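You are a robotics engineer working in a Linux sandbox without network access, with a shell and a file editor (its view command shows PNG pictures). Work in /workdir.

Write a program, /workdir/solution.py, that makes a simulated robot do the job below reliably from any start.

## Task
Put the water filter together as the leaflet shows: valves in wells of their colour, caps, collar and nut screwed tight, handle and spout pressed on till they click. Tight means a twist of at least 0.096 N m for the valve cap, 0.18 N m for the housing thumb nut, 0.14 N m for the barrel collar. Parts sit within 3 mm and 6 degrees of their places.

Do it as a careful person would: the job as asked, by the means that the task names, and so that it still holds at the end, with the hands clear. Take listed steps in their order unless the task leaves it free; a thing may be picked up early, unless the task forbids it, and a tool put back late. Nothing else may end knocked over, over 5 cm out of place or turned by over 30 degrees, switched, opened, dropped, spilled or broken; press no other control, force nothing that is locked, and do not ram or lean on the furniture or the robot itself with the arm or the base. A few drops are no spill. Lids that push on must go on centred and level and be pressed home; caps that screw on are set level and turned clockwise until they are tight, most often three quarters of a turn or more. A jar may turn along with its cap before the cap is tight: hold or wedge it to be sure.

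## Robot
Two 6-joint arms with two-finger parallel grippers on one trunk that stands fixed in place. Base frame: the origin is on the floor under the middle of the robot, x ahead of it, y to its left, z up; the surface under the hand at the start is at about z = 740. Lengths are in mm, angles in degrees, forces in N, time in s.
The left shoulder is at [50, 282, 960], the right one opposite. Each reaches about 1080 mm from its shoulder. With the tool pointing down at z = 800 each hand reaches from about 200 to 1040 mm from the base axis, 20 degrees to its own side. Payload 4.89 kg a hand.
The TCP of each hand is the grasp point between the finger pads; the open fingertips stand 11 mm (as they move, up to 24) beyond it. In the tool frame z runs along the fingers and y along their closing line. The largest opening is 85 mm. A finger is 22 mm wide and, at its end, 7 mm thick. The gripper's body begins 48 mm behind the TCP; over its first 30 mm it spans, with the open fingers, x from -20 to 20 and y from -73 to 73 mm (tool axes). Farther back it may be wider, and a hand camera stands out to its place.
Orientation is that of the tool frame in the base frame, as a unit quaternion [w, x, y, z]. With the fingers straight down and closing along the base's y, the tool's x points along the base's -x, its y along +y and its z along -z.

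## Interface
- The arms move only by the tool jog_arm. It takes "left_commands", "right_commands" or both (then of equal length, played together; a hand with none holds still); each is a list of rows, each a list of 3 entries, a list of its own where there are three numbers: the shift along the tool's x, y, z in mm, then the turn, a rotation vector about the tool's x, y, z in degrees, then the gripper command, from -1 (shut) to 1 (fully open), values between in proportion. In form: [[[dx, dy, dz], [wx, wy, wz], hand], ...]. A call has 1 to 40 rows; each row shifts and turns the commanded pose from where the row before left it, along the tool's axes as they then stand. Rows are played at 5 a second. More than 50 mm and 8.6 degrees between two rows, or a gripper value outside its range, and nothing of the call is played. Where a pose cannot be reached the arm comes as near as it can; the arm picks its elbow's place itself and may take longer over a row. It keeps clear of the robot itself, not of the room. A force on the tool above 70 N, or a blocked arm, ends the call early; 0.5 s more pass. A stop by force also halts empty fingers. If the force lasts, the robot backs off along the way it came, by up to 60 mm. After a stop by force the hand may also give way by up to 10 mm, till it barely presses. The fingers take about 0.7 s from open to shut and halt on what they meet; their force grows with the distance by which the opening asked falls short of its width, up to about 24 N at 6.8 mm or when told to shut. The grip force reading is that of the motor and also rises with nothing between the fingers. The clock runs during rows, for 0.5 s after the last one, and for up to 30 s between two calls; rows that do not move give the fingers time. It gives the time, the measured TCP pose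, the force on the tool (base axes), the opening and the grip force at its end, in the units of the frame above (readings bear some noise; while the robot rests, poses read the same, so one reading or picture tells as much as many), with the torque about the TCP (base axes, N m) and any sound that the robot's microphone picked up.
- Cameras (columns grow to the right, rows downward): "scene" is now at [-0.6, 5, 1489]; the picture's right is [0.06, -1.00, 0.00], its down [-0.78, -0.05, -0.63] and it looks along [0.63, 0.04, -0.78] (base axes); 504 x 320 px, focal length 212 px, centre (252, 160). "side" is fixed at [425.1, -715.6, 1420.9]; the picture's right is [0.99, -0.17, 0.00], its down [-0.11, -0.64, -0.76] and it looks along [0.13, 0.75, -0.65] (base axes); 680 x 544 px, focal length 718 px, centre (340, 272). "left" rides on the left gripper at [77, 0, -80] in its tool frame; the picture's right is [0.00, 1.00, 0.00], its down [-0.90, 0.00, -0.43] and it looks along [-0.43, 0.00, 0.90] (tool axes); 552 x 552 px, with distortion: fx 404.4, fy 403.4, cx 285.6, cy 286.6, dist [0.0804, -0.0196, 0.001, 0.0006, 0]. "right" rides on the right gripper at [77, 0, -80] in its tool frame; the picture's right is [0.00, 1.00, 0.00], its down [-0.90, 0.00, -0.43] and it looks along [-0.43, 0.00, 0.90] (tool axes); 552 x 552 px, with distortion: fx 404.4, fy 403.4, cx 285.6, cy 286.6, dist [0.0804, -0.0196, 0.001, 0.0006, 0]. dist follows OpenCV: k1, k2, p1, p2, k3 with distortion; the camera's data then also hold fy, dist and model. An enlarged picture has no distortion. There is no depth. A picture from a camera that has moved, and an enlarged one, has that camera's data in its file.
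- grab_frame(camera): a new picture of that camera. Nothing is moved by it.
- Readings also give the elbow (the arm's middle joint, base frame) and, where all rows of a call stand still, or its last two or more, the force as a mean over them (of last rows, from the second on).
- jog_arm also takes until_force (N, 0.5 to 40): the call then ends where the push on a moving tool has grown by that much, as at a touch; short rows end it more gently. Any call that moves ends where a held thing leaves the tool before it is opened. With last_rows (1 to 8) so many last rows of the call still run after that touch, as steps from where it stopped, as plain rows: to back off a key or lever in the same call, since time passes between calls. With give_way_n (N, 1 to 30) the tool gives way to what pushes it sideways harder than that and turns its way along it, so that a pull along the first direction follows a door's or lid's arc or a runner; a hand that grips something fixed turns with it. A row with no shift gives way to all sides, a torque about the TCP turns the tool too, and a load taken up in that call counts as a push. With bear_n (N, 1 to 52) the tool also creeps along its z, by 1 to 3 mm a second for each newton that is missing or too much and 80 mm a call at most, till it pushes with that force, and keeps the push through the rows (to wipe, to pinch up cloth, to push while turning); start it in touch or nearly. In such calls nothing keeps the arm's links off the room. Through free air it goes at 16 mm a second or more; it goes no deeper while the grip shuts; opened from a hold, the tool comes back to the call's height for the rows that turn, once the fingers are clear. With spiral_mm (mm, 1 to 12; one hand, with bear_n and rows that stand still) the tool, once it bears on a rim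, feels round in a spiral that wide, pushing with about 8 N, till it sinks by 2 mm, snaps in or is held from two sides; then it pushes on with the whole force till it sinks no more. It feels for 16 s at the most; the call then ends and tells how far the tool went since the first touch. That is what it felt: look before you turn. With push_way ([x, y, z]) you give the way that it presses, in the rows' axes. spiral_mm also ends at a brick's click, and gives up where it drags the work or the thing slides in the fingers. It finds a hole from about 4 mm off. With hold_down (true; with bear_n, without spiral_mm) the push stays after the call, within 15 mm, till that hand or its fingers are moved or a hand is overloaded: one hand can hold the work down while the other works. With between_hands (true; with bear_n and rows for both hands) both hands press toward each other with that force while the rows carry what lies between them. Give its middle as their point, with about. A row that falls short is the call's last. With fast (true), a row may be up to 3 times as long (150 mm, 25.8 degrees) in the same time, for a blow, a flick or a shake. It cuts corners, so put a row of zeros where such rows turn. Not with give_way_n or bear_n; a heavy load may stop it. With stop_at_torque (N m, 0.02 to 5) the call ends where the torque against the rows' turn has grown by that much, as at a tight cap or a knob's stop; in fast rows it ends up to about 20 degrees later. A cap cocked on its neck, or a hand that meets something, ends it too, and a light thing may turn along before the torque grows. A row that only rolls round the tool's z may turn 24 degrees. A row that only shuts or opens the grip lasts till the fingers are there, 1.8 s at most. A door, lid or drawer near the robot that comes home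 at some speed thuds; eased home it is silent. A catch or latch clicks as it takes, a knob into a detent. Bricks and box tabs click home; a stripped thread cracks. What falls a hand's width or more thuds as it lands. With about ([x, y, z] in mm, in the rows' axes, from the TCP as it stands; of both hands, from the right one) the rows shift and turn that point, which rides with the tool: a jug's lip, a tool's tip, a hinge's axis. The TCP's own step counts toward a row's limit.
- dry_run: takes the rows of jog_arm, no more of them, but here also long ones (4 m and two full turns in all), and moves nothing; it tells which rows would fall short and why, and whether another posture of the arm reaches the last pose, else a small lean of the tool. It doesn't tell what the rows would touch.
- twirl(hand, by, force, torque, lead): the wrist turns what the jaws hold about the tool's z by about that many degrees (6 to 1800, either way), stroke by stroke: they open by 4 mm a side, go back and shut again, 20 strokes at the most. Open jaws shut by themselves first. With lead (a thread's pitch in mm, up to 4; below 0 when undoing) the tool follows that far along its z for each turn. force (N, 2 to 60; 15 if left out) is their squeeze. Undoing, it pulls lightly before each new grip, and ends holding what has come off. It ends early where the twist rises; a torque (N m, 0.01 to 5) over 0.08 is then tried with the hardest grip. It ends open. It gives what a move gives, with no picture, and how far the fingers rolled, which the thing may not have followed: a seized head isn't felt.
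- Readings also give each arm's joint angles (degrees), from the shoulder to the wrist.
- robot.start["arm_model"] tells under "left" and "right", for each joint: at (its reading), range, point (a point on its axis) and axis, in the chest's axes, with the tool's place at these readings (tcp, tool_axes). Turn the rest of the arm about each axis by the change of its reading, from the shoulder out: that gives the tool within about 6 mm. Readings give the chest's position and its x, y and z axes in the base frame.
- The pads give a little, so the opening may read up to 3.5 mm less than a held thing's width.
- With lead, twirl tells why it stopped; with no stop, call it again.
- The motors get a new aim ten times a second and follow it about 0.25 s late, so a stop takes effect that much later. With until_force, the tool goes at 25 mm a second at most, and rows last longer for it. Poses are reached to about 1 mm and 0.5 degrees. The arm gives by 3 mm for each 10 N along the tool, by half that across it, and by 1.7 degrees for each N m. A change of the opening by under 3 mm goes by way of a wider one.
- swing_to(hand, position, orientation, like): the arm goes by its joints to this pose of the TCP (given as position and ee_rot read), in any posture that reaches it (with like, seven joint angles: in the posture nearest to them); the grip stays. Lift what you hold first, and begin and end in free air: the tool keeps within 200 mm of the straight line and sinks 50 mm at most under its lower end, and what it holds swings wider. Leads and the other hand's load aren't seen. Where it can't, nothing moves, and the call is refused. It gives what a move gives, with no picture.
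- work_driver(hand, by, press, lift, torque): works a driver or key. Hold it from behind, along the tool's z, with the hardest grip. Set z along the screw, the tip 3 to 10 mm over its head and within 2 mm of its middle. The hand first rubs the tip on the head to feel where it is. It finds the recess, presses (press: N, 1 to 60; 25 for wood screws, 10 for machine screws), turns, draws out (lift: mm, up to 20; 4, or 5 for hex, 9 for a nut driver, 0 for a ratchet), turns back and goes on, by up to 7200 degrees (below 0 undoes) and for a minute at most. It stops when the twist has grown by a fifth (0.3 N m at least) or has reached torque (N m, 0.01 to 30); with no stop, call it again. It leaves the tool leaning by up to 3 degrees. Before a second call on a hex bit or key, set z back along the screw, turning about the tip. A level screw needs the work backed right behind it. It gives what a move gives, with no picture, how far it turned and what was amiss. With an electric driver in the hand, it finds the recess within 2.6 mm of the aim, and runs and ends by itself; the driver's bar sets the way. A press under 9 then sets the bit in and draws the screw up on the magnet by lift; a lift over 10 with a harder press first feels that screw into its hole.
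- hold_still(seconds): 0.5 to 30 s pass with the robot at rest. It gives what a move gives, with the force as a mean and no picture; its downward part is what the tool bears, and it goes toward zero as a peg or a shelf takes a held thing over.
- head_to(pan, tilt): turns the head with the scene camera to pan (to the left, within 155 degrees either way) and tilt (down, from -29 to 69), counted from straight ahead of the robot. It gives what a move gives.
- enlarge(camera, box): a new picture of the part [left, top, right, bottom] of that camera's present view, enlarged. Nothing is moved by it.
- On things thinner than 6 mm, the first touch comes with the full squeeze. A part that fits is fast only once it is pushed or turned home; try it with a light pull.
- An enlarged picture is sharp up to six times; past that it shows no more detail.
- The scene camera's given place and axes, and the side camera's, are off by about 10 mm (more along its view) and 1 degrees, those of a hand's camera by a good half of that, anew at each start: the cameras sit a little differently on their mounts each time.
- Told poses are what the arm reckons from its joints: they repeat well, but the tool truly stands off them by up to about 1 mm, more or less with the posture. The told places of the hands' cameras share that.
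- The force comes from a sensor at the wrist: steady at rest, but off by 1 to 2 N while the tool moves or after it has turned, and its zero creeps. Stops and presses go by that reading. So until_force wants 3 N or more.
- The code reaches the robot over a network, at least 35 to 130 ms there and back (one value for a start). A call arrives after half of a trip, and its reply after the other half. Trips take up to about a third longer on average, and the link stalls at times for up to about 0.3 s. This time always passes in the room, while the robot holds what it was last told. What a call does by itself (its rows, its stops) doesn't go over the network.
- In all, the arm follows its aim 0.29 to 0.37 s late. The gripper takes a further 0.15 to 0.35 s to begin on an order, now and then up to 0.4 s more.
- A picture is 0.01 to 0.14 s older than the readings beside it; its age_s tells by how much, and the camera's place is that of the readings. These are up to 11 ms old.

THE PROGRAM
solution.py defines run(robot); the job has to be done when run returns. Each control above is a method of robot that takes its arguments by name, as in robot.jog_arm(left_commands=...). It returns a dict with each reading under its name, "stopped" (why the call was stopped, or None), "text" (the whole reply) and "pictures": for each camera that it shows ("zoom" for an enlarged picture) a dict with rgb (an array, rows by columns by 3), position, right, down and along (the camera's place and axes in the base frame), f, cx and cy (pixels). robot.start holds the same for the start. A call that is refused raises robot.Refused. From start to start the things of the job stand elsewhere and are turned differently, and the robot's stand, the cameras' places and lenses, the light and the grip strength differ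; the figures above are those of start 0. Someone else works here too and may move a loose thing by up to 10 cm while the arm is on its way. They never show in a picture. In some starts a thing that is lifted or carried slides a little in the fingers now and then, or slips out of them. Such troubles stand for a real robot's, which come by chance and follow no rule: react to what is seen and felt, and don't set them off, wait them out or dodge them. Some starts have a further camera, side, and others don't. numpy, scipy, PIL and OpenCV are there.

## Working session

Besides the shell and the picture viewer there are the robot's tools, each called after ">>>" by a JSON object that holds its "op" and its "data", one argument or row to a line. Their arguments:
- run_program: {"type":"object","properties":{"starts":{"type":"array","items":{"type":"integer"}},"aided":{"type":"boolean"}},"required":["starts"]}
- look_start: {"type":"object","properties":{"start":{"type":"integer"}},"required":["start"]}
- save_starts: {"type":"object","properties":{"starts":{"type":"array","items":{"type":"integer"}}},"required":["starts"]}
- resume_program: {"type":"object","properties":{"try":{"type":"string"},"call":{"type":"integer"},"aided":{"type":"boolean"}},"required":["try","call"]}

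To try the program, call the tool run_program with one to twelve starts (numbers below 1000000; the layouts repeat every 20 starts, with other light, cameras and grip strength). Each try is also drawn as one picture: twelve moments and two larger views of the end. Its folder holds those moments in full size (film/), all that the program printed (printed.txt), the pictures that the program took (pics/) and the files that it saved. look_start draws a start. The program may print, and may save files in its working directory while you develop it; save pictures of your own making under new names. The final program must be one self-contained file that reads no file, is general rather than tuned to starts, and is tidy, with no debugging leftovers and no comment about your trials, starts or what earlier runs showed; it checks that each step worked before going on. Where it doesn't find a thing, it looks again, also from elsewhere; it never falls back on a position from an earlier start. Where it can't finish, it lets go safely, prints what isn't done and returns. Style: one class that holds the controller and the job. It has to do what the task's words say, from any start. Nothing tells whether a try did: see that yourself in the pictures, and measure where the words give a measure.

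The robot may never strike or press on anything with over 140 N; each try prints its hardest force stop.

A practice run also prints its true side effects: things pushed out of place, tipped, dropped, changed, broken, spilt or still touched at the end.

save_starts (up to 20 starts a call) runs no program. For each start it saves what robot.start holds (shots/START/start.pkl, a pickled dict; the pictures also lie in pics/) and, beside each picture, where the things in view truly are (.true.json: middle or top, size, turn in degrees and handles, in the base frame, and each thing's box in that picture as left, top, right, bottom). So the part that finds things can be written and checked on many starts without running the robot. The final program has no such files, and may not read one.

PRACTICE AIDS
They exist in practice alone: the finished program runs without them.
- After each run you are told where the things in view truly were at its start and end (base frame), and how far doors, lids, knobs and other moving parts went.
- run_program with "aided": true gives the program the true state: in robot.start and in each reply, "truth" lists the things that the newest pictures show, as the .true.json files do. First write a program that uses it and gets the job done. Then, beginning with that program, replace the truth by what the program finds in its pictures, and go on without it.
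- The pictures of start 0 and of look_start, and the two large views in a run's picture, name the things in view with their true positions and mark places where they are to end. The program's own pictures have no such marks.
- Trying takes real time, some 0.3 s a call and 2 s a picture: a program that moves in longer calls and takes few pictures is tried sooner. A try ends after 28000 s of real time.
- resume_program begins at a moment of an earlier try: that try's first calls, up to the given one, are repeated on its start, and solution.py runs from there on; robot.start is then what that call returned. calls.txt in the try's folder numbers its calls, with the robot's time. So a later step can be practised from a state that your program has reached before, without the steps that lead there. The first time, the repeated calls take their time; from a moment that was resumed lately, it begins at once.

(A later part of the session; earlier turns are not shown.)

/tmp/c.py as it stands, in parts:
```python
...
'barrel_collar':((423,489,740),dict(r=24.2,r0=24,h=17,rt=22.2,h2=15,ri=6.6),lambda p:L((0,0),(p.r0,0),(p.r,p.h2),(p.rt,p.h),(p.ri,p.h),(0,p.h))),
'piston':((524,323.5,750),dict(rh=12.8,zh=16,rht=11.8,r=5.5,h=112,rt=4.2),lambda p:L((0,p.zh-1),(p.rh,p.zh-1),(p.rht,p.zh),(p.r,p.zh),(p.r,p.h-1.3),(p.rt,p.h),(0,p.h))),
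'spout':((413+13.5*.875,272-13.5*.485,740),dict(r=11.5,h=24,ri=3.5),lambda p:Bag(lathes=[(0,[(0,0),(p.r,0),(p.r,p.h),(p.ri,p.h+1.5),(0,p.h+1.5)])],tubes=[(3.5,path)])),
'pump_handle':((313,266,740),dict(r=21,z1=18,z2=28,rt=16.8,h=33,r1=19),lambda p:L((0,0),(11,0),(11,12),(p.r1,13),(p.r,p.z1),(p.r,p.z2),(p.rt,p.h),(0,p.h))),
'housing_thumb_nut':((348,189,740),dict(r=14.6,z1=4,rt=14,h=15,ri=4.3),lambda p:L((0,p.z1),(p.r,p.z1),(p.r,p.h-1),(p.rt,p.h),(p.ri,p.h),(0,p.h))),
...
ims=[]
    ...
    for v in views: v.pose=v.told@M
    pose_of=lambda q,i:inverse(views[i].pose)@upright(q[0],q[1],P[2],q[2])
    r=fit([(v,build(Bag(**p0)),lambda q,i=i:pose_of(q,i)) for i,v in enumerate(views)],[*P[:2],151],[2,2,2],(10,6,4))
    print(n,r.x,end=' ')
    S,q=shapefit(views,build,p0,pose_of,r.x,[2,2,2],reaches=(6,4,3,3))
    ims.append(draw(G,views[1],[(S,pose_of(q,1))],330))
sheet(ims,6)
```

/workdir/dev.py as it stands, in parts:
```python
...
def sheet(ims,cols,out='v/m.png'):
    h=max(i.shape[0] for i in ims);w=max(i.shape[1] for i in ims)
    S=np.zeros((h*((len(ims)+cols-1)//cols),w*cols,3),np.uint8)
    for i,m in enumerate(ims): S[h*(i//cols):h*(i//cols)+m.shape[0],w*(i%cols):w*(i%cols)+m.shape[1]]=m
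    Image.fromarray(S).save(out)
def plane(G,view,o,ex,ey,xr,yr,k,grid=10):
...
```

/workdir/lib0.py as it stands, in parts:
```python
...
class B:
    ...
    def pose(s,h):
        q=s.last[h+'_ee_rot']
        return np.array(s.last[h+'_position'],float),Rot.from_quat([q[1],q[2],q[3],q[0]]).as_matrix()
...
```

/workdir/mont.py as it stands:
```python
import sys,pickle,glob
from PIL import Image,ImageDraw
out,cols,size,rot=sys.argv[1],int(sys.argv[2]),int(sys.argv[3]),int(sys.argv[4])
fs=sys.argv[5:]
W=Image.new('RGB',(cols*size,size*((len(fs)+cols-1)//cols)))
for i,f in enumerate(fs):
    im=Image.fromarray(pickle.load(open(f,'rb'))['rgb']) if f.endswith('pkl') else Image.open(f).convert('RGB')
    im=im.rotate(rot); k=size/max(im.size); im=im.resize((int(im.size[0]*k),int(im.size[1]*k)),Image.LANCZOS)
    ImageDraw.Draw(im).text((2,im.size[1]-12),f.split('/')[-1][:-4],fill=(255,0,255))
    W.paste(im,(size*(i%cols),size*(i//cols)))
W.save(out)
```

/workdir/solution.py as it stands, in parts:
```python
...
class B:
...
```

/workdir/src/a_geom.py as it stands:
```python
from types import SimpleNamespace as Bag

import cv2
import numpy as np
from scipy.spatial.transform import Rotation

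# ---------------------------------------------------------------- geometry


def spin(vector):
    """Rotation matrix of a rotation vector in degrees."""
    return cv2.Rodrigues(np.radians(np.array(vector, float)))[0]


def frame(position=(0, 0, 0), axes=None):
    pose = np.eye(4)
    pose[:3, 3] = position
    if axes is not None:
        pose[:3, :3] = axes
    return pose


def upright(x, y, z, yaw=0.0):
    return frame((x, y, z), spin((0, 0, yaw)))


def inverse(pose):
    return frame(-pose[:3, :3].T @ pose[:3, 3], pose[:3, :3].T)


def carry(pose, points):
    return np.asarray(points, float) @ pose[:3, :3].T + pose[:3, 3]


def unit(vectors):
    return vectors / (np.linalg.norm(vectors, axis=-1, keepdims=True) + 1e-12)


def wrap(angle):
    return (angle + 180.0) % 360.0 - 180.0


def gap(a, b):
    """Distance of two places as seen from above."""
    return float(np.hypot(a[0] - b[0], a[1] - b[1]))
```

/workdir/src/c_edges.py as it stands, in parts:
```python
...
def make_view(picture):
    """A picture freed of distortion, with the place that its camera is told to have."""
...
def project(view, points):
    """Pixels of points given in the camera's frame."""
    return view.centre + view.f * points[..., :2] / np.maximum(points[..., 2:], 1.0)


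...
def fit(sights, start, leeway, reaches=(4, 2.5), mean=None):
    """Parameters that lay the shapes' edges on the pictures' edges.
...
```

View /workdir/v/m.png

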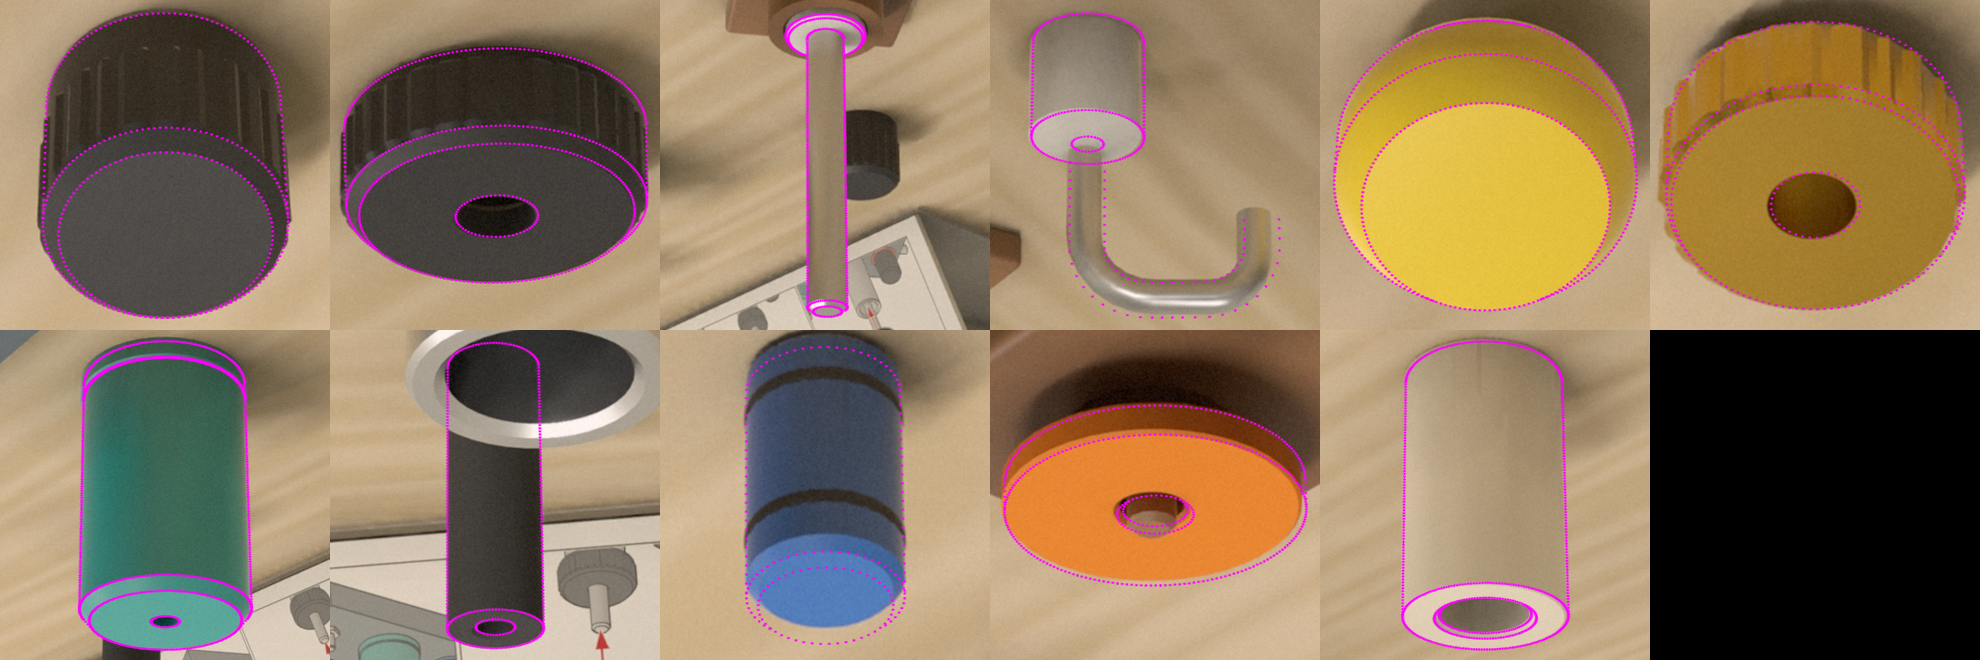

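```bash
cd /workdir; python3 - <<'E'
s=open('/tmp/c.py').read()
s=s.replace("upright(q[0],q[1],P[2],q[2])","upright(q[0]+i*q[3],q[1]+i*q[4],P[2]-1+i*q[5],q[2])").replace("[*P[:2],151],[2,2,2],(10,6,4)","[*P[:2],151,0,0,0],[2,2,2,1,1,1],(20,14,10,6,4)").replace("r.x,[2,2,2],reaches=(6,4,3,3)","r.x,[2,2,2,1,1,1],reaches=(10,6,4,3,3)")
s=s.replace("r=5.5,h=112","r=6,h=112").replace("r=25.3","r=26").replace("h=33,r1=19","h=31.5,r1=20").replace("z1=18,z2=28","z1=16,z2=25").replace("r=11.5,h=24","r=11.5,h=23.3")
s=s.replace("sheet(ims,6)","sheet(ims+ex,6)").replace("ims=[]","ims=[];ex=[]")
s=s.replace("    ims.append(","""    if n=='spout':
        T=views[1].pose@pose_of(q,1);ex.append(plane(G,views[1],T[:3,3],T[:3,0],T[:3,2],(-20,46),(-2,64),5))
    ims.append(""")
open('/tmp/c.py','w').write(s)
E
python3 /tmp/c.py; python3 mont.py v/m2.png 10 200 0 $(for s in $(seq 0 19); do echo shots/$s/pics/000_left.png shots/$s/pics/000_right.png; done)
```

```text
valve_cap [272.07 164.47 151.01   1.76  -2.55  -3.85] match 0.65 {'r': 15.06, 'r0': 15.06, 'h': 26.21, 'rt': 13.08, 'h2': 24.15}
barrel_collar [423.1  489.06 151.02   3.1   -3.86  -3.17] match 0.73 {'r': 24.06, 'r0': 23.69, 'h': 16.99, 'rt': 22.02, 'h2': 14.96, 'ri': 6.6}
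piston [523.89 323.44 151.     1.32  -2.43  -1.26] match 0.79 {'rh': 13.05, 'zh': 15.75, 'rht': 13.05, 'r': 5.98, 'h': 112.47, 'rt': 4.45}
spout [424.82 264.89 150.79  -0.1   -1.41   0.27] match 0.65 {'r': 11.53, 'h': 22.32, 'ri': 3.27}
pump_handle [312.58 266.11 150.96  -0.02   0.05   0.27] match 0.84 {'r': 21.03, 'z1': 15.78, 'z2': 25.04, 'rt': 17.01, 'h': 31.1, 'r1': 20.06}
housing_thumb_nut [347.73 189.26 150.98  -0.1   -0.44  -0.2 ] match 0.6 {'r': 14.51, 'z1': 4.34, 'rt': 14.03, 'h': 14.89, 'ri': 4.32}
filter_housing [542.09 149.76 151.02   1.05  -1.69  -1.46] match 0.8 {'rl': 26.88, 'zl': 4.67, 'r': 25.91, 'z2': 80.18, 'rt': 22.95, 'h': 83.76, 'ri': 4.32}
carbon_core [596.57  65.77 151.02   3.04  -0.82  -1.63] match 0.73 {'r': 10.92, 'h': 69.13, 'ri': 4.49}
blue_valve [243.71  -1.94 151.01   0.78  -0.89  -1.36] match 0.83 {'r': 6.46, 'h': 22.02, 'rt': 5.51}
seal [318.61 -98.14 150.97   1.35  -2.37  -1.76] match 0.87 {'r': 21.07, 'h': 4.29, 'ri': 4.51, 'rc': 5.36, 'z0': 0.16}
ceramic_element [ 567.34 -264.97  151.01   -0.26   -0.44   -0.45] match 0.81 {'r': 20.99, 'h': 69.94, 'ri': 11.65, 'rc': 12.94}
```

View /workdir/v/m.png

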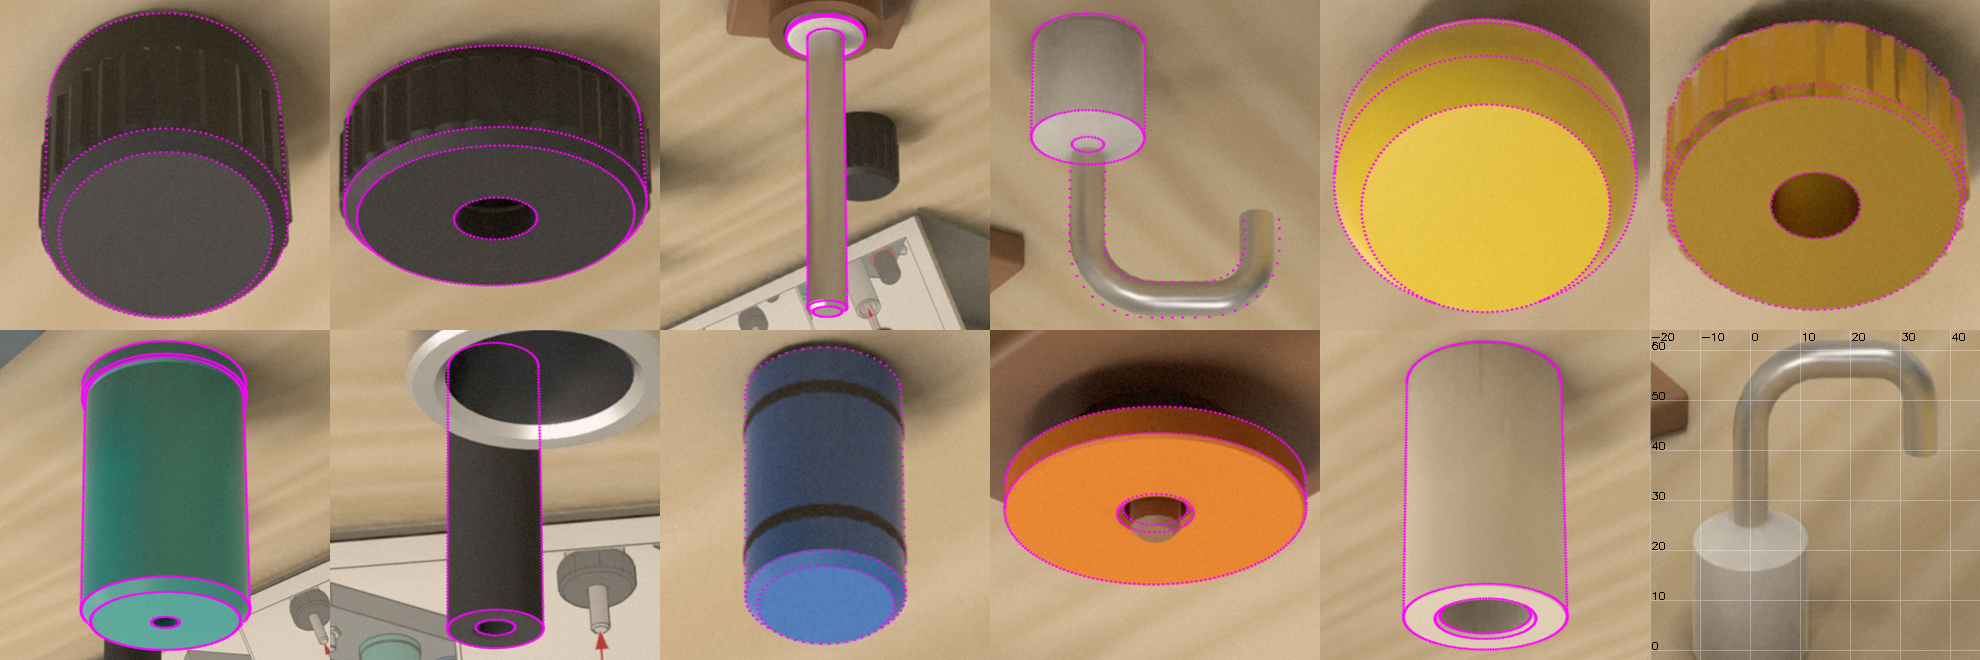

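View /workdir/v/m2.png

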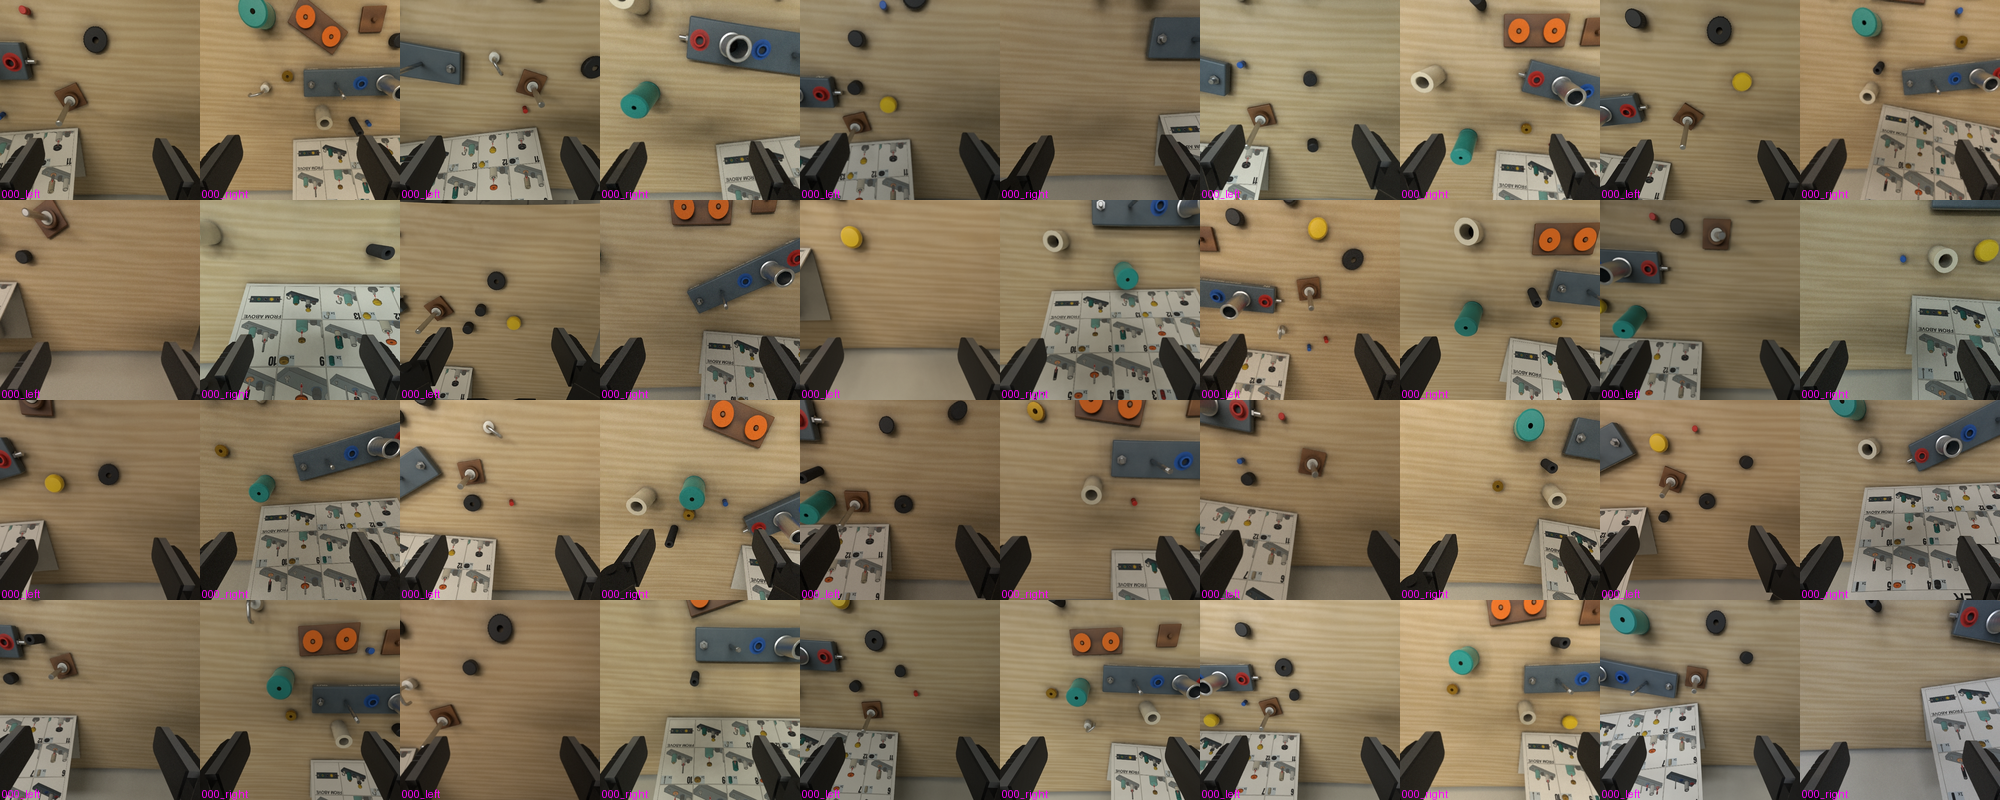

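```bash
cd /workdir
cat > src/b_parts.py <<'E'
# ---------------------------------------------------------------- the things of the job
# Lengths in mm. A turned body is a profile of (radius, height) pairs; the filter base's frame has
# its origin on the table under the blue well and its x toward the outlet.

TABLE = 740.0
DECK = 25.6


def shape(*lathes, tubes=()):
    return Bag(lathes=list(lathes), tubes=list(tubes))


def turned(*profile, tubes=()):
    """A body closed at both ends."""
    return shape((0, [(0, profile[0][1]), *profile, (0, profile[-1][1])]), tubes=tubes)


def bend(x, z, radius, first, last):
    return [(x + radius * np.cos(a), 0, z + radius * np.sin(a)) for a in np.radians(np.linspace(first, last, 16))]


SPOUT_TUBE = np.array([(0, 0, z) for z in range(28, 45)] + bend(13, 45.3, 13, 180, 90)
                      + [(x, 0, 58.3) for x in range(14, 23)] + bend(23.7, 48.3, 10, 90, 0)
                      + [(33.7, 0, z) for z in range(47, 40, -1)], float)
WELL = [(18.6, DECK), (10.45, DECK), (10.45, DECK + 9.4), (6.9, DECK + 9.3), (6.9, DECK)]
BARREL = [(22.15, DECK + 3.9), (19, DECK + 3.9), (19, DECK + 74), (18.1, DECK + 75), (14.85, DECK + 75),
          (13.2, DECK + 73.4), (0, DECK + 73.4)]
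ROD = [(3.95, DECK), (3.95, DECK + 96), (2.9, DECK + 97.3), (0, DECK + 97.3)]
NIPPLE = [(5, DECK + 4), (5, DECK + 16.8), (4.2, DECK + 17.8), (0, DECK + 17.8)]
SITES = {"red well": (-120.1, WELL), "barrel": (-60.05, BARREL), "blue well": (0, WELL), "rod": (64.05, ROD),
         "nipple": (127.15, NIPPLE)}
BASE = shape(*SITES.values())


def kind(body, radius, height, width, hold, foot=0.0):
    """Width is what the fingers span, hold the fingertips' height on the part, foot its stand's height."""
    return Bag(shape=body, radius=radius, height=height, width=width, hold=hold, foot=foot)


VALVE = turned((6.45, 0.8), (6.45, 21.1), (5.5, 22))
KINDS = {
    "blue valve": kind(VALVE, 6.5, 22, 13, 11.5),
    "red valve": kind(VALVE, 6.5, 22, 13, 11.5),
    "valve cap": kind(turned((15.05, 0), (15.05, 24.3), (13.05, 26.3)), 15.5, 27, 31, 11),
    "seal": kind(turned((21.05, 0.3), (21.05, 4.6), (5.35, 5), (4.5, 4.2)), 21, 5, 42, -1.5, 17.8),
    "carbon core": kind(turned((10.95, 0), (10.95, 69.3), (4.5, 68.8)), 11, 69.5, 22, 42),
    "ceramic element": kind(turned((21, 0), (21, 69.6), (12.95, 70), (11.65, 69)), 21, 70, 42, 42),
    "filter housing": kind(turned((26.7, 0), (26.7, 4.7), (25.95, 5.2), (25.95, 80.2), (22.95, 83.7),
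                                  (4.3, 83.7)), 26.7, 84, 52, 54),
    "housing thumb nut": kind(turned((14.5, 4.3), (14.5, 13.9), (14.03, 14.9), (4.3, 14.9)), 15, 15, 30, 3.5),
    "piston": kind(turned((13, 1), (13, 15.3), (6, 15.7), (6, 110.8), (4.45, 112.2)), 13, 112, 12, 84, 10),
    "barrel collar": kind(turned((23.8, 0), (24.05, 15), (22, 17), (6.6, 17)), 24.5, 17, 49, 3),
    "pump handle": kind(turned((11, 0), (11, 12), (20, 13), (21, 15.8), (21, 25), (17, 31.1)), 21, 33, 42, 11),
    "spout": kind(turned((11.5, 0), (11.5, 22.3), tubes=[(3.5, SPOUT_TUBE)]), 11.5, 62, 23, 6),
}


E
cat > /tmp/mech.py <<'E'
import pickle
SHOULDER={'left':(60,420),'right':(60,-420)}
DOWN=np.diag([-1.,1,-1])
def tips(w): return -32.95+np.sqrt(57.15**2-(w/2-5.5)**2)
def tool(p,yaw,pitch=0): return frame(p,spin((0,0,yaw))@spin((0,pitch,0))@DOWN)
class J:
    def __init__(s,robot):
        s.robot=robot;s.now=dict(robot.start);s.opening={h:85. for h in SHOULDER}
        s.mount={h:inverse(s.pose(h))@make_view(robot.start['pictures'][h]).told for h in SHOULDER}
        s.n=0
    def call(s,name,**k):
        r=getattr(s.robot,name)(**k);s.now.update(r);return r
    def pose(s,h):
        w,x,y,z=s.now[h+'_ee_rot'];return frame(s.now[h+'_position'],Rotation.from_quat([x,y,z,w]).as_matrix())
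    def jog(s,h,steps,**k):
        g=float(np.clip(s.opening[h]/42.5-1,-1,1))
        rows=[[[float(v) for v in a],[float(v) for v in b],g] for a,b in steps]
        for i in range(0,len(rows),40):
            r=s.call('jog_arm',**{h+'_commands':rows[i:i+40]},**k)
            if r['stopped']: break
        return r
    def move(s,h,goal,speed=36,**k):
        A=s.pose(h);d=goal[:3,3]-A[:3,3];rv=np.degrees(Rotation.from_matrix(A[:3,:3].T@goal[:3,:3]).as_rotvec())
        n=int(max(np.linalg.norm(d)/speed,np.linalg.norm(rv)/8.3))+2
        w=np.ones(n);w[[0,-1]]=.5;w/=w.sum();R=A[:3,:3];st=[]
        for a in w: st.append((R.T@d*a,rv*a));R=R@spin(rv*a)
        r=s.jog(h,st+[((0,0,0),(0,0,0))]*2,**k)
        if r['stopped']: print('MOVE',r['stopped'])
    def grip(s,h,w): s.opening[h]=w;return s.jog(h,[((0,0,0),(0,0,0))]*2)
    def see(s,h,P=None,name=''):
        if P is None: pic=s.call('grab_frame',camera=h)['pictures'][h]
        else:
            p=s.robot.start['pictures'][h];uv=project(Bag(f=p['f'],centre=np.array([p['cx'],p['cy']])),carry(inverse(s.pose(h)@s.mount[h]),P))
            lo,hi=uv.min(0),uv.max(0);w=int(min(max(max(hi-lo),100),550));lo=np.clip((lo+hi)/2-w/2,0,551-w).astype(int)
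            pic=s.call('enlarge',camera=h,box=[int(lo[0]),int(lo[1]),int(lo[0]+w),int(lo[1]+w)])['pictures']['zoom']
        v=make_view(pic);v.tool=s.pose(h);v.pose=v.tool@s.mount[h]
        pickle.dump(dict(pic,tool=v.tool,pose=v.pose,width=s.now[h+'_gripper_width'],truth=s.now.get('truth')),open(f'{s.n:03}_{name}.pkl','wb'));s.n+=1
        return v
    def say(s,h,t,r):
        extra=[l for l in r['text'].split('\n') if not l.startswith(('left','right','chest','head','time','truth'))]
        print('   ',t,r['time_s'],carry(inverse(s.base),r[h+'_position']),r[h+'_force'],r[h+'_ft_torque'],r[h+'_gripper_width'],r[h+'_grip_force'],'j6',r[h+'_joint angles'][-1],extra)
def cube(P,r): return np.array(P)+r*np.array([[a,b,c] for a in(-1,1) for b in(-1,1) for c in(-1,1)])
def run(robot):
    np.set_printoptions(precision=2,suppress=True,linewidth=200)
    s=J(robot);T={}
    for t in robot.start['truth']: T.setdefault(t['name'],[]).append(t)
    t=T['filter base'][0];B=upright(*t['centre'][:2],740,t['yaw'])@frame((6.5,0,0));byaw=t['yaw']
    park=lambda h:s.move(h,tool((400,SHOULDER[h][1]*1.15,1090),0))
    for h in SHOULDER: park(h)
    bases={}
    for h in SHOULDER:
        V=[];hd=-25 if h=='left' else 25
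        for yaw,pitch,z in [(0,20,1050),(80,0,930),(0,0,930),(-80,0,930),(-80,0,1050)]:
            s.move(h,tool((B[0,3],B[1,3],z),hd+yaw,pitch));V.append(s.see(h,name='cal'))
        fn=lambda v:lambda q:inverse(v.pose@frame(q[:3],spin(q[3:6])))@upright(*q[6:])
        r=fit([(v,BASE,fn(v)) for v in V],[0]*6+[B[0,3],B[1,3],740,byaw],[5,5,5,.6,.6,.6,3,3,.03,2],(16,12,8,6,4,3,2.5))
        print(h,r.x,r.match);s.mount[h]=s.mount[h]@frame(r.x[:3],spin(r.x[3:6]));bases[h]=upright(*r.x[6:]);byaw=r.x[9]
        park(h)
    D=DECK
    CORE=[(10.95,D+5),(10.95,D+74.3)]+ROD[1:]
    steps=[('blue valve','blue well',D+10,D),('red valve','red well',D+10,D),('valve cap','blue well',D+22,D),('valve cap','red well',D+22,D),
      ('seal','rod',D+97.3,D+34),('carbon core','rod',D+97.3,D+5),('ceramic element','rod',D+97.3,D+5),('seal','rod',D+97.3,D+75),('filter housing','rod',D+97.3,D),
      ('housing thumb nut','rod',D+97.3,D+84),('piston','barrel',D+75,D),('barrel collar','barrel',D+114,D+62),('pump handle','barrel',D+114,D+95),('spout','nipple',D+18,D+4)]
    last=None
    for name,site,entry,seat in steps:
        t=T[name].pop();K=KINDS[name];P=np.array([*t['centre'][:2],740+K.foot]);py=t['yaw']
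        if name=='spout': P-=13.3*spin((0,0,py))[:,0]
        goal=carry(B,(SITES[site][0],0,0))
        h=min(SHOULDER,key=lambda h:max(gap(P,SHOULDER[h]),gap(goal,SHOULDER[h])))
        if last and last!=h: park(last)
        last=h;s.base=bases[h];goal=carry(s.base,(SITES[site][0],0,0))
        yaw=0
        if name=='seal': yaw=90 if h=='right' else -90
        if name=='spout': yaw=wrap(py+180)
        s.opening[h]=85
        s.move(h,tool((P[0],P[1],960),yaw));s.move(h,tool(P+(0,0,K.height+70),yaw))
        v=s.see(h,cube(P+(0,0,K.height/2),max(K.radius,K.height/2)),name+'_pick')
        r=fit([(v,K.shape,lambda q:inverse(v.pose)@upright(*q))],[*P,py],[3,3,.02,3],(16,10,6,4,3))
        r2=fit([(v,K.shape,lambda q:inverse(v.pose)@upright(*q))],r.x,[3,3,3,3],(4,3))
        print(name,h,'pick',r.x-[*P,py],round(r.match,2),'free',r2.x-r.x,round(r2.match,2));P=r.x[:3];py=r.x[3]
        s.opening[h]=K.width+16
        s.move(h,tool(P+(0,0,K.height+30),yaw));s.move(h,tool(P+(0,0,K.hold+tips(K.width)),yaw),until_force=8)
        s.say(h,'grip',s.grip(h,0))
        held=inverse(s.pose(h))@upright(*P,py)
        s.move(h,frame((0,0,25))@s.pose(h),8);A=s.pose(h);A[2,3]=740+165+held[2,3];s.move(h,A)
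        yaw=wrap(byaw+(40 if site=='red well' else 140))
        if site in('rod','barrel'): yaw=wrap(byaw+140)
        if name=='spout': yaw=wrap(byaw+180)
        def at(z,off=0):
            G=tool((0,0,0),yaw);G[:3,3]=goal+(0,0,z)-G[:3,:3]@(held[:3,3]+(off,0,0));return G
        s.move(h,at(165));s.move(h,at(entry+22,K.radius*.8))
        v=s.see(h,np.vstack([cube(goal+(0,0,entry-8),18),carry(s.pose(h)@held,cube((0,0,K.height/2),np.array([K.radius,K.radius,K.height/2])))]),name+'_held')
        fh=lambda q:frame(q[:3])@frame((0,0,15))@frame(axes=spin((q[3],q[4],0)))@frame((0,0,-15))@held
        r=fit([(v,K.shape,lambda q:inverse(s.mount[h])@fh(q))],[0]*5,[1,1,.02,.05,.05],(14,10,6,4,3))
        r2=fit([(v,K.shape,lambda q:inverse(s.mount[h])@fh(q))],r.x,[1,1,2,2,2],(6,4,3))
        print('    held',held[:3,3],r.x,round(r.match,2),'free',r2.x,round(r2.match,2))
        held=fh(r.x)
        prof=SITES[site][1]
        if name in('barrel collar','pump handle'): prof=prof[:-1]+[(6,D+73.4),(6,D+110.8),(4.45,D+112.2),(0,D+112.2)]
        if site=='rod' and seat>D+40 or name in('filter housing','ceramic element'): prof=[(3.95,D+84)]+prof[1:]
        S=shape((0,prof))
        r=fit([(v,S,lambda q:inverse(v.pose)@frame(q))],goal,[2,2,.02],(14,10,6,4,3))
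        r2=fit([(v,S,lambda q:inverse(v.pose)@frame(q))],r.x,[2,2,2],(4,3))
        print('    goal',r.x-goal,round(r.match,2),'free',r2.x-goal,round(r2.match,2))
        goal=r.x
        s.move(h,at(entry+12));s.move(h,at(entry+3),5)
        print('    miss',s.pose(h)[:3,3]-at(entry+3)[:3,3])
        bottom=lambda:round((s.pose(h)@held)[2,3]-740-D,1)
        r=s.jog(h,[((0,0,1),(0,0,0))]*int(entry+3-seat+(0 if seat==D+34 else 4)),until_force=4)
        s.say(h,f'down {bottom()}',r)
        if name in('valve cap','housing thumb nut','barrel collar'):
            for i in range(4):
                r=s.call('twirl',hand=h,by=900 if i else 60,force=15,torque={'valve cap':.15,'housing thumb nut':.26,'barrel collar':.21}[name],lead=2)
                s.say(h,f'twirl {bottom()}',r)
                if r['stopped']: break
        if name in('pump handle','spout'):
            for f in (10,20,30,40):
                r=s.jog(h,[((0,0,0),(0,0,0))]*8,bear_n=f);s.say(h,f'press {f} {bottom()}',r)
                if 'click' in r['text']: break
        s.say(h,'open',s.grip(h,K.width+12))
        A=s.pose(h);A[2,3]=max(740+entry+70,A[2,3]+60);s.move(h,A,15)
        s.see(h,name=name+'_done')
        for t in s.now['truth']:
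            if t['name'] in(name,'filter base'): print('    truth',t['name'],carry(inverse(s.base),t['centre']),t['yaw'],t['tilt'],t['foot_top_z'])
        A[2,3]=960;s.move(h,A)
    park(h)
E
cat src/a_geom.py src/b_parts.py src/c_edges.py /tmp/mech.py > solution.py
```

```text
(no output)
```

>>> {"op": "run_program", "data": {
  "starts": [5],
  "aided": true
}}

```text
start 5: the program ran to its end; ended at 979 s after 306 calls; force stops 0; side effects: none; picture: runs/006_start5/film.png
truly, at the start (base frame, mm): filter base middle [444.0, 46.0, 801.0], turned -87.0 degrees; red valve middle [357.0, -200.0, 751.0], turned 3.0 degrees; blue valve middle [244.0, -2.0, 751.0], turned 39.0 degrees; seal middle [319.0, -28.0, 760.0], turned -90.0 degrees; seal middle [319.0, -98.0, 760.0], turned -90.0 degrees; carbon core middle [597.0, 66.0, 775.0], turned -124.0 degrees; ceramic element middle [568.0, -265.0, 775.0], turned -2.0 degrees; filter housing middle [543.0, 149.0, 782.0], turned 145.0 degrees; piston middle [524.0, 323.0, 806.0], turned -60.0 degrees; valve cap middle [606.0, 249.0, 753.0], turned -124.0 degrees; valve cap middle [272.0, 164.0, 753.0], turned 107.0 degrees; housing thumb nut middle [348.0, 189.0, 747.0], turned -72.0 degrees; barrel collar middle [423.0, 489.0, 748.0], turned -106.0 degrees; pump handle middle [313.0, 266.0, 756.0], turned 156.0 degrees; spout middle [413.0, 272.0, 771.0], turned 151.0 degrees; leaflet middle [769.0, -1.0, 873.0], turned -90.0 degrees
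truly, at the end (base frame, mm): filter base middle [437.0, 47.0, 801.0], turned -96.0 degrees; red valve middle [448.0, 159.0, 777.0], turned -45.0 degrees; blue valve middle [436.0, 40.0, 777.0], turned 84.0 degrees; seal middle [430.0, -24.0, 843.0], turned -137.0 degrees; seal middle [430.0, -23.0, 768.0], turned -138.0 degrees; carbon core middle [430.0, -23.0, 806.0], turned -79.0 degrees; ceramic element middle [429.0, -22.0, 806.0], turned 41.0 degrees; filter housing middle [632.0, -6.0, 766.0], turned -132.0 degrees; piston middle [442.0, 100.0, 822.0], turned -15.0 degrees; valve cap middle [448.0, 159.0, 785.0], turned 22.0 degrees; valve cap middle [436.0, 40.0, 786.0], turned 126.0 degrees; housing thumb nut middle [430.0, -24.0, 857.0], turned -29.0 degrees; barrel collar middle [442.0, 100.0, 840.0], turned -112.0 degrees; pump handle middle [442.0, 100.0, 881.0], turned -151.0 degrees; spout middle [450.0, -104.0, 797.0], turned -88.0 degrees; piston stand middle [524.0, 324.0, 752.0], turned -60.0 degrees
-119.48   32.52] [-2.0, 0.5, 7.1] [-0.09, 0.01, -0.01] 41.5 42.8 j6 4.2 []
    held [ 0.17 -0.23 32.52] [-0.24  0.14  0.01  0.    0.01] 0.42 free [-0.56  0.23  0.48 -0.21  0.13] 0.56
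    goal [-0.53 -0.38  0.  ] 0.1 free [-0.77 -0.97  1.57] 0.1
    miss [ 0.06 -0.02  0.29]
    down 98.7 910.6 [-59.45  -0.12 156.82] [1.6, 1.1, -2.1] [-0.25, -0.15, 0.0] 41.5 42.7 j6 77.6 ['heard: snap', "stopped in row 21 (left hand): the force on the tool changed by as much as was asked; the commanded pose now lies on the row's line, as far along as the tool got"]
    press 10 98.6 913.0 [-59.25  -0.13 156.72] [0.7, 2.0, 9.0] [-0.11, -0.08, -0.01] 41.5 42.6 j6 77.7 []
    press 20 98.5 915.4 [-59.23   0.17 156.62] [-0.8, 1.0, 19.3] [-0.03, 0.05, -0.01] 41.5 43.3 j6 77.6 []
    press 30 98.5 917.8 [-58.7    0.84 156.62] [-2.8, 2.4, 30.1] [-0.04, 0.15, 0.0] 41.5 43.0 j6 77.6 []
    press 40 98.1 920.1 [-58.47   1.23 156.22] [-2.4, 3.8, 39.8] [0.0, 0.07, -0.01] 41.5 42.9 j6 77.7 []
    open 922.5 [-58.77   1.35 156.62] [-0.5, 0.4, -0.3] [-0.08, -0.07, -0.02] 54.5 0.0 j6 77.6 []
    truth filter base [-7.85 -7.2  61.02] -95.0 0 [740.0, 863.0]
    truth pump handle [-60.51   0.64 141.02] -151.0 0 [864.0, 897.0]
spout left pick [ 0.26 -0.5  -0.   -0.15] 0.67 free [ 0.09 -0.05 -0.25 -0.02] 0.67
    grip 939.1 [-226.07   -7.3    29.52] [-0.4, 0.0, 0.5] [-0.01, -0.04, 0.01] 22.8 42.8 j6 -25.3 []
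    held [ 0.31 -0.13 29.5 ] [ 0.08 -0.29  0.    0.07 -0.01] 0.45 free [-0.8  -0.12  1.04 -0.09 -1.16] 0.6
    goal [-0.2  -3.93 -0.  ] 0.02 free [-0.46 -4.2  -0.14] 0.04
    miss [-0.27 -0.22 -0.19]
    down 6.5 957.5 [131.19  -0.84  61.62] [0.0, -0.3, -0.4] [0.0, -0.02, 0.0] 22.8 42.6 j6 133.3 ["stopped in row 19 (left hand): the force on the tool changed by as much as was asked; the commanded pose now lies on the row's line, as far along as the tool got"]
    press 10 6.4 959.9 [131.19  -0.74  61.52] [-1.6, 2.0, 8.8] [0.04, 0.16, -0.01] 22.8 42.8 j6 133.2 []
    press 20 6.3 962.3 [131.2   -0.64  61.42] [-2.2, 1.6, 19.8] [0.01, 0.43, 0.02] 22.8 42.3 j6 133.1 []
    press 30 6.1 964.6 [131.2   -0.54  61.22] [-4.0, 3.4, 31.4] [0.11, 0.69, -0.01] 22.8 42.8 j6 133.0 []
    press 40 6.0 967.0 [131.21  -0.44  61.12] [-4.6, 4.9, 39.8] [0.17, 0.99, 0.0] 22.8 43.0 j6 132.9 []
    open 969.4 [131.02  -0.13  61.22] [1.2, 0.6, -0.5] [-0.01, -0.17, -0.02] 35.3 0.0 j6 132.9 []
    truth filter base [-7.85 -7.2  61.02] -96.0 0 [740.0, 863.0]
    truth spout [143.63  -2.31  57.02] -88.0 0 [766.0, 828.0]
```

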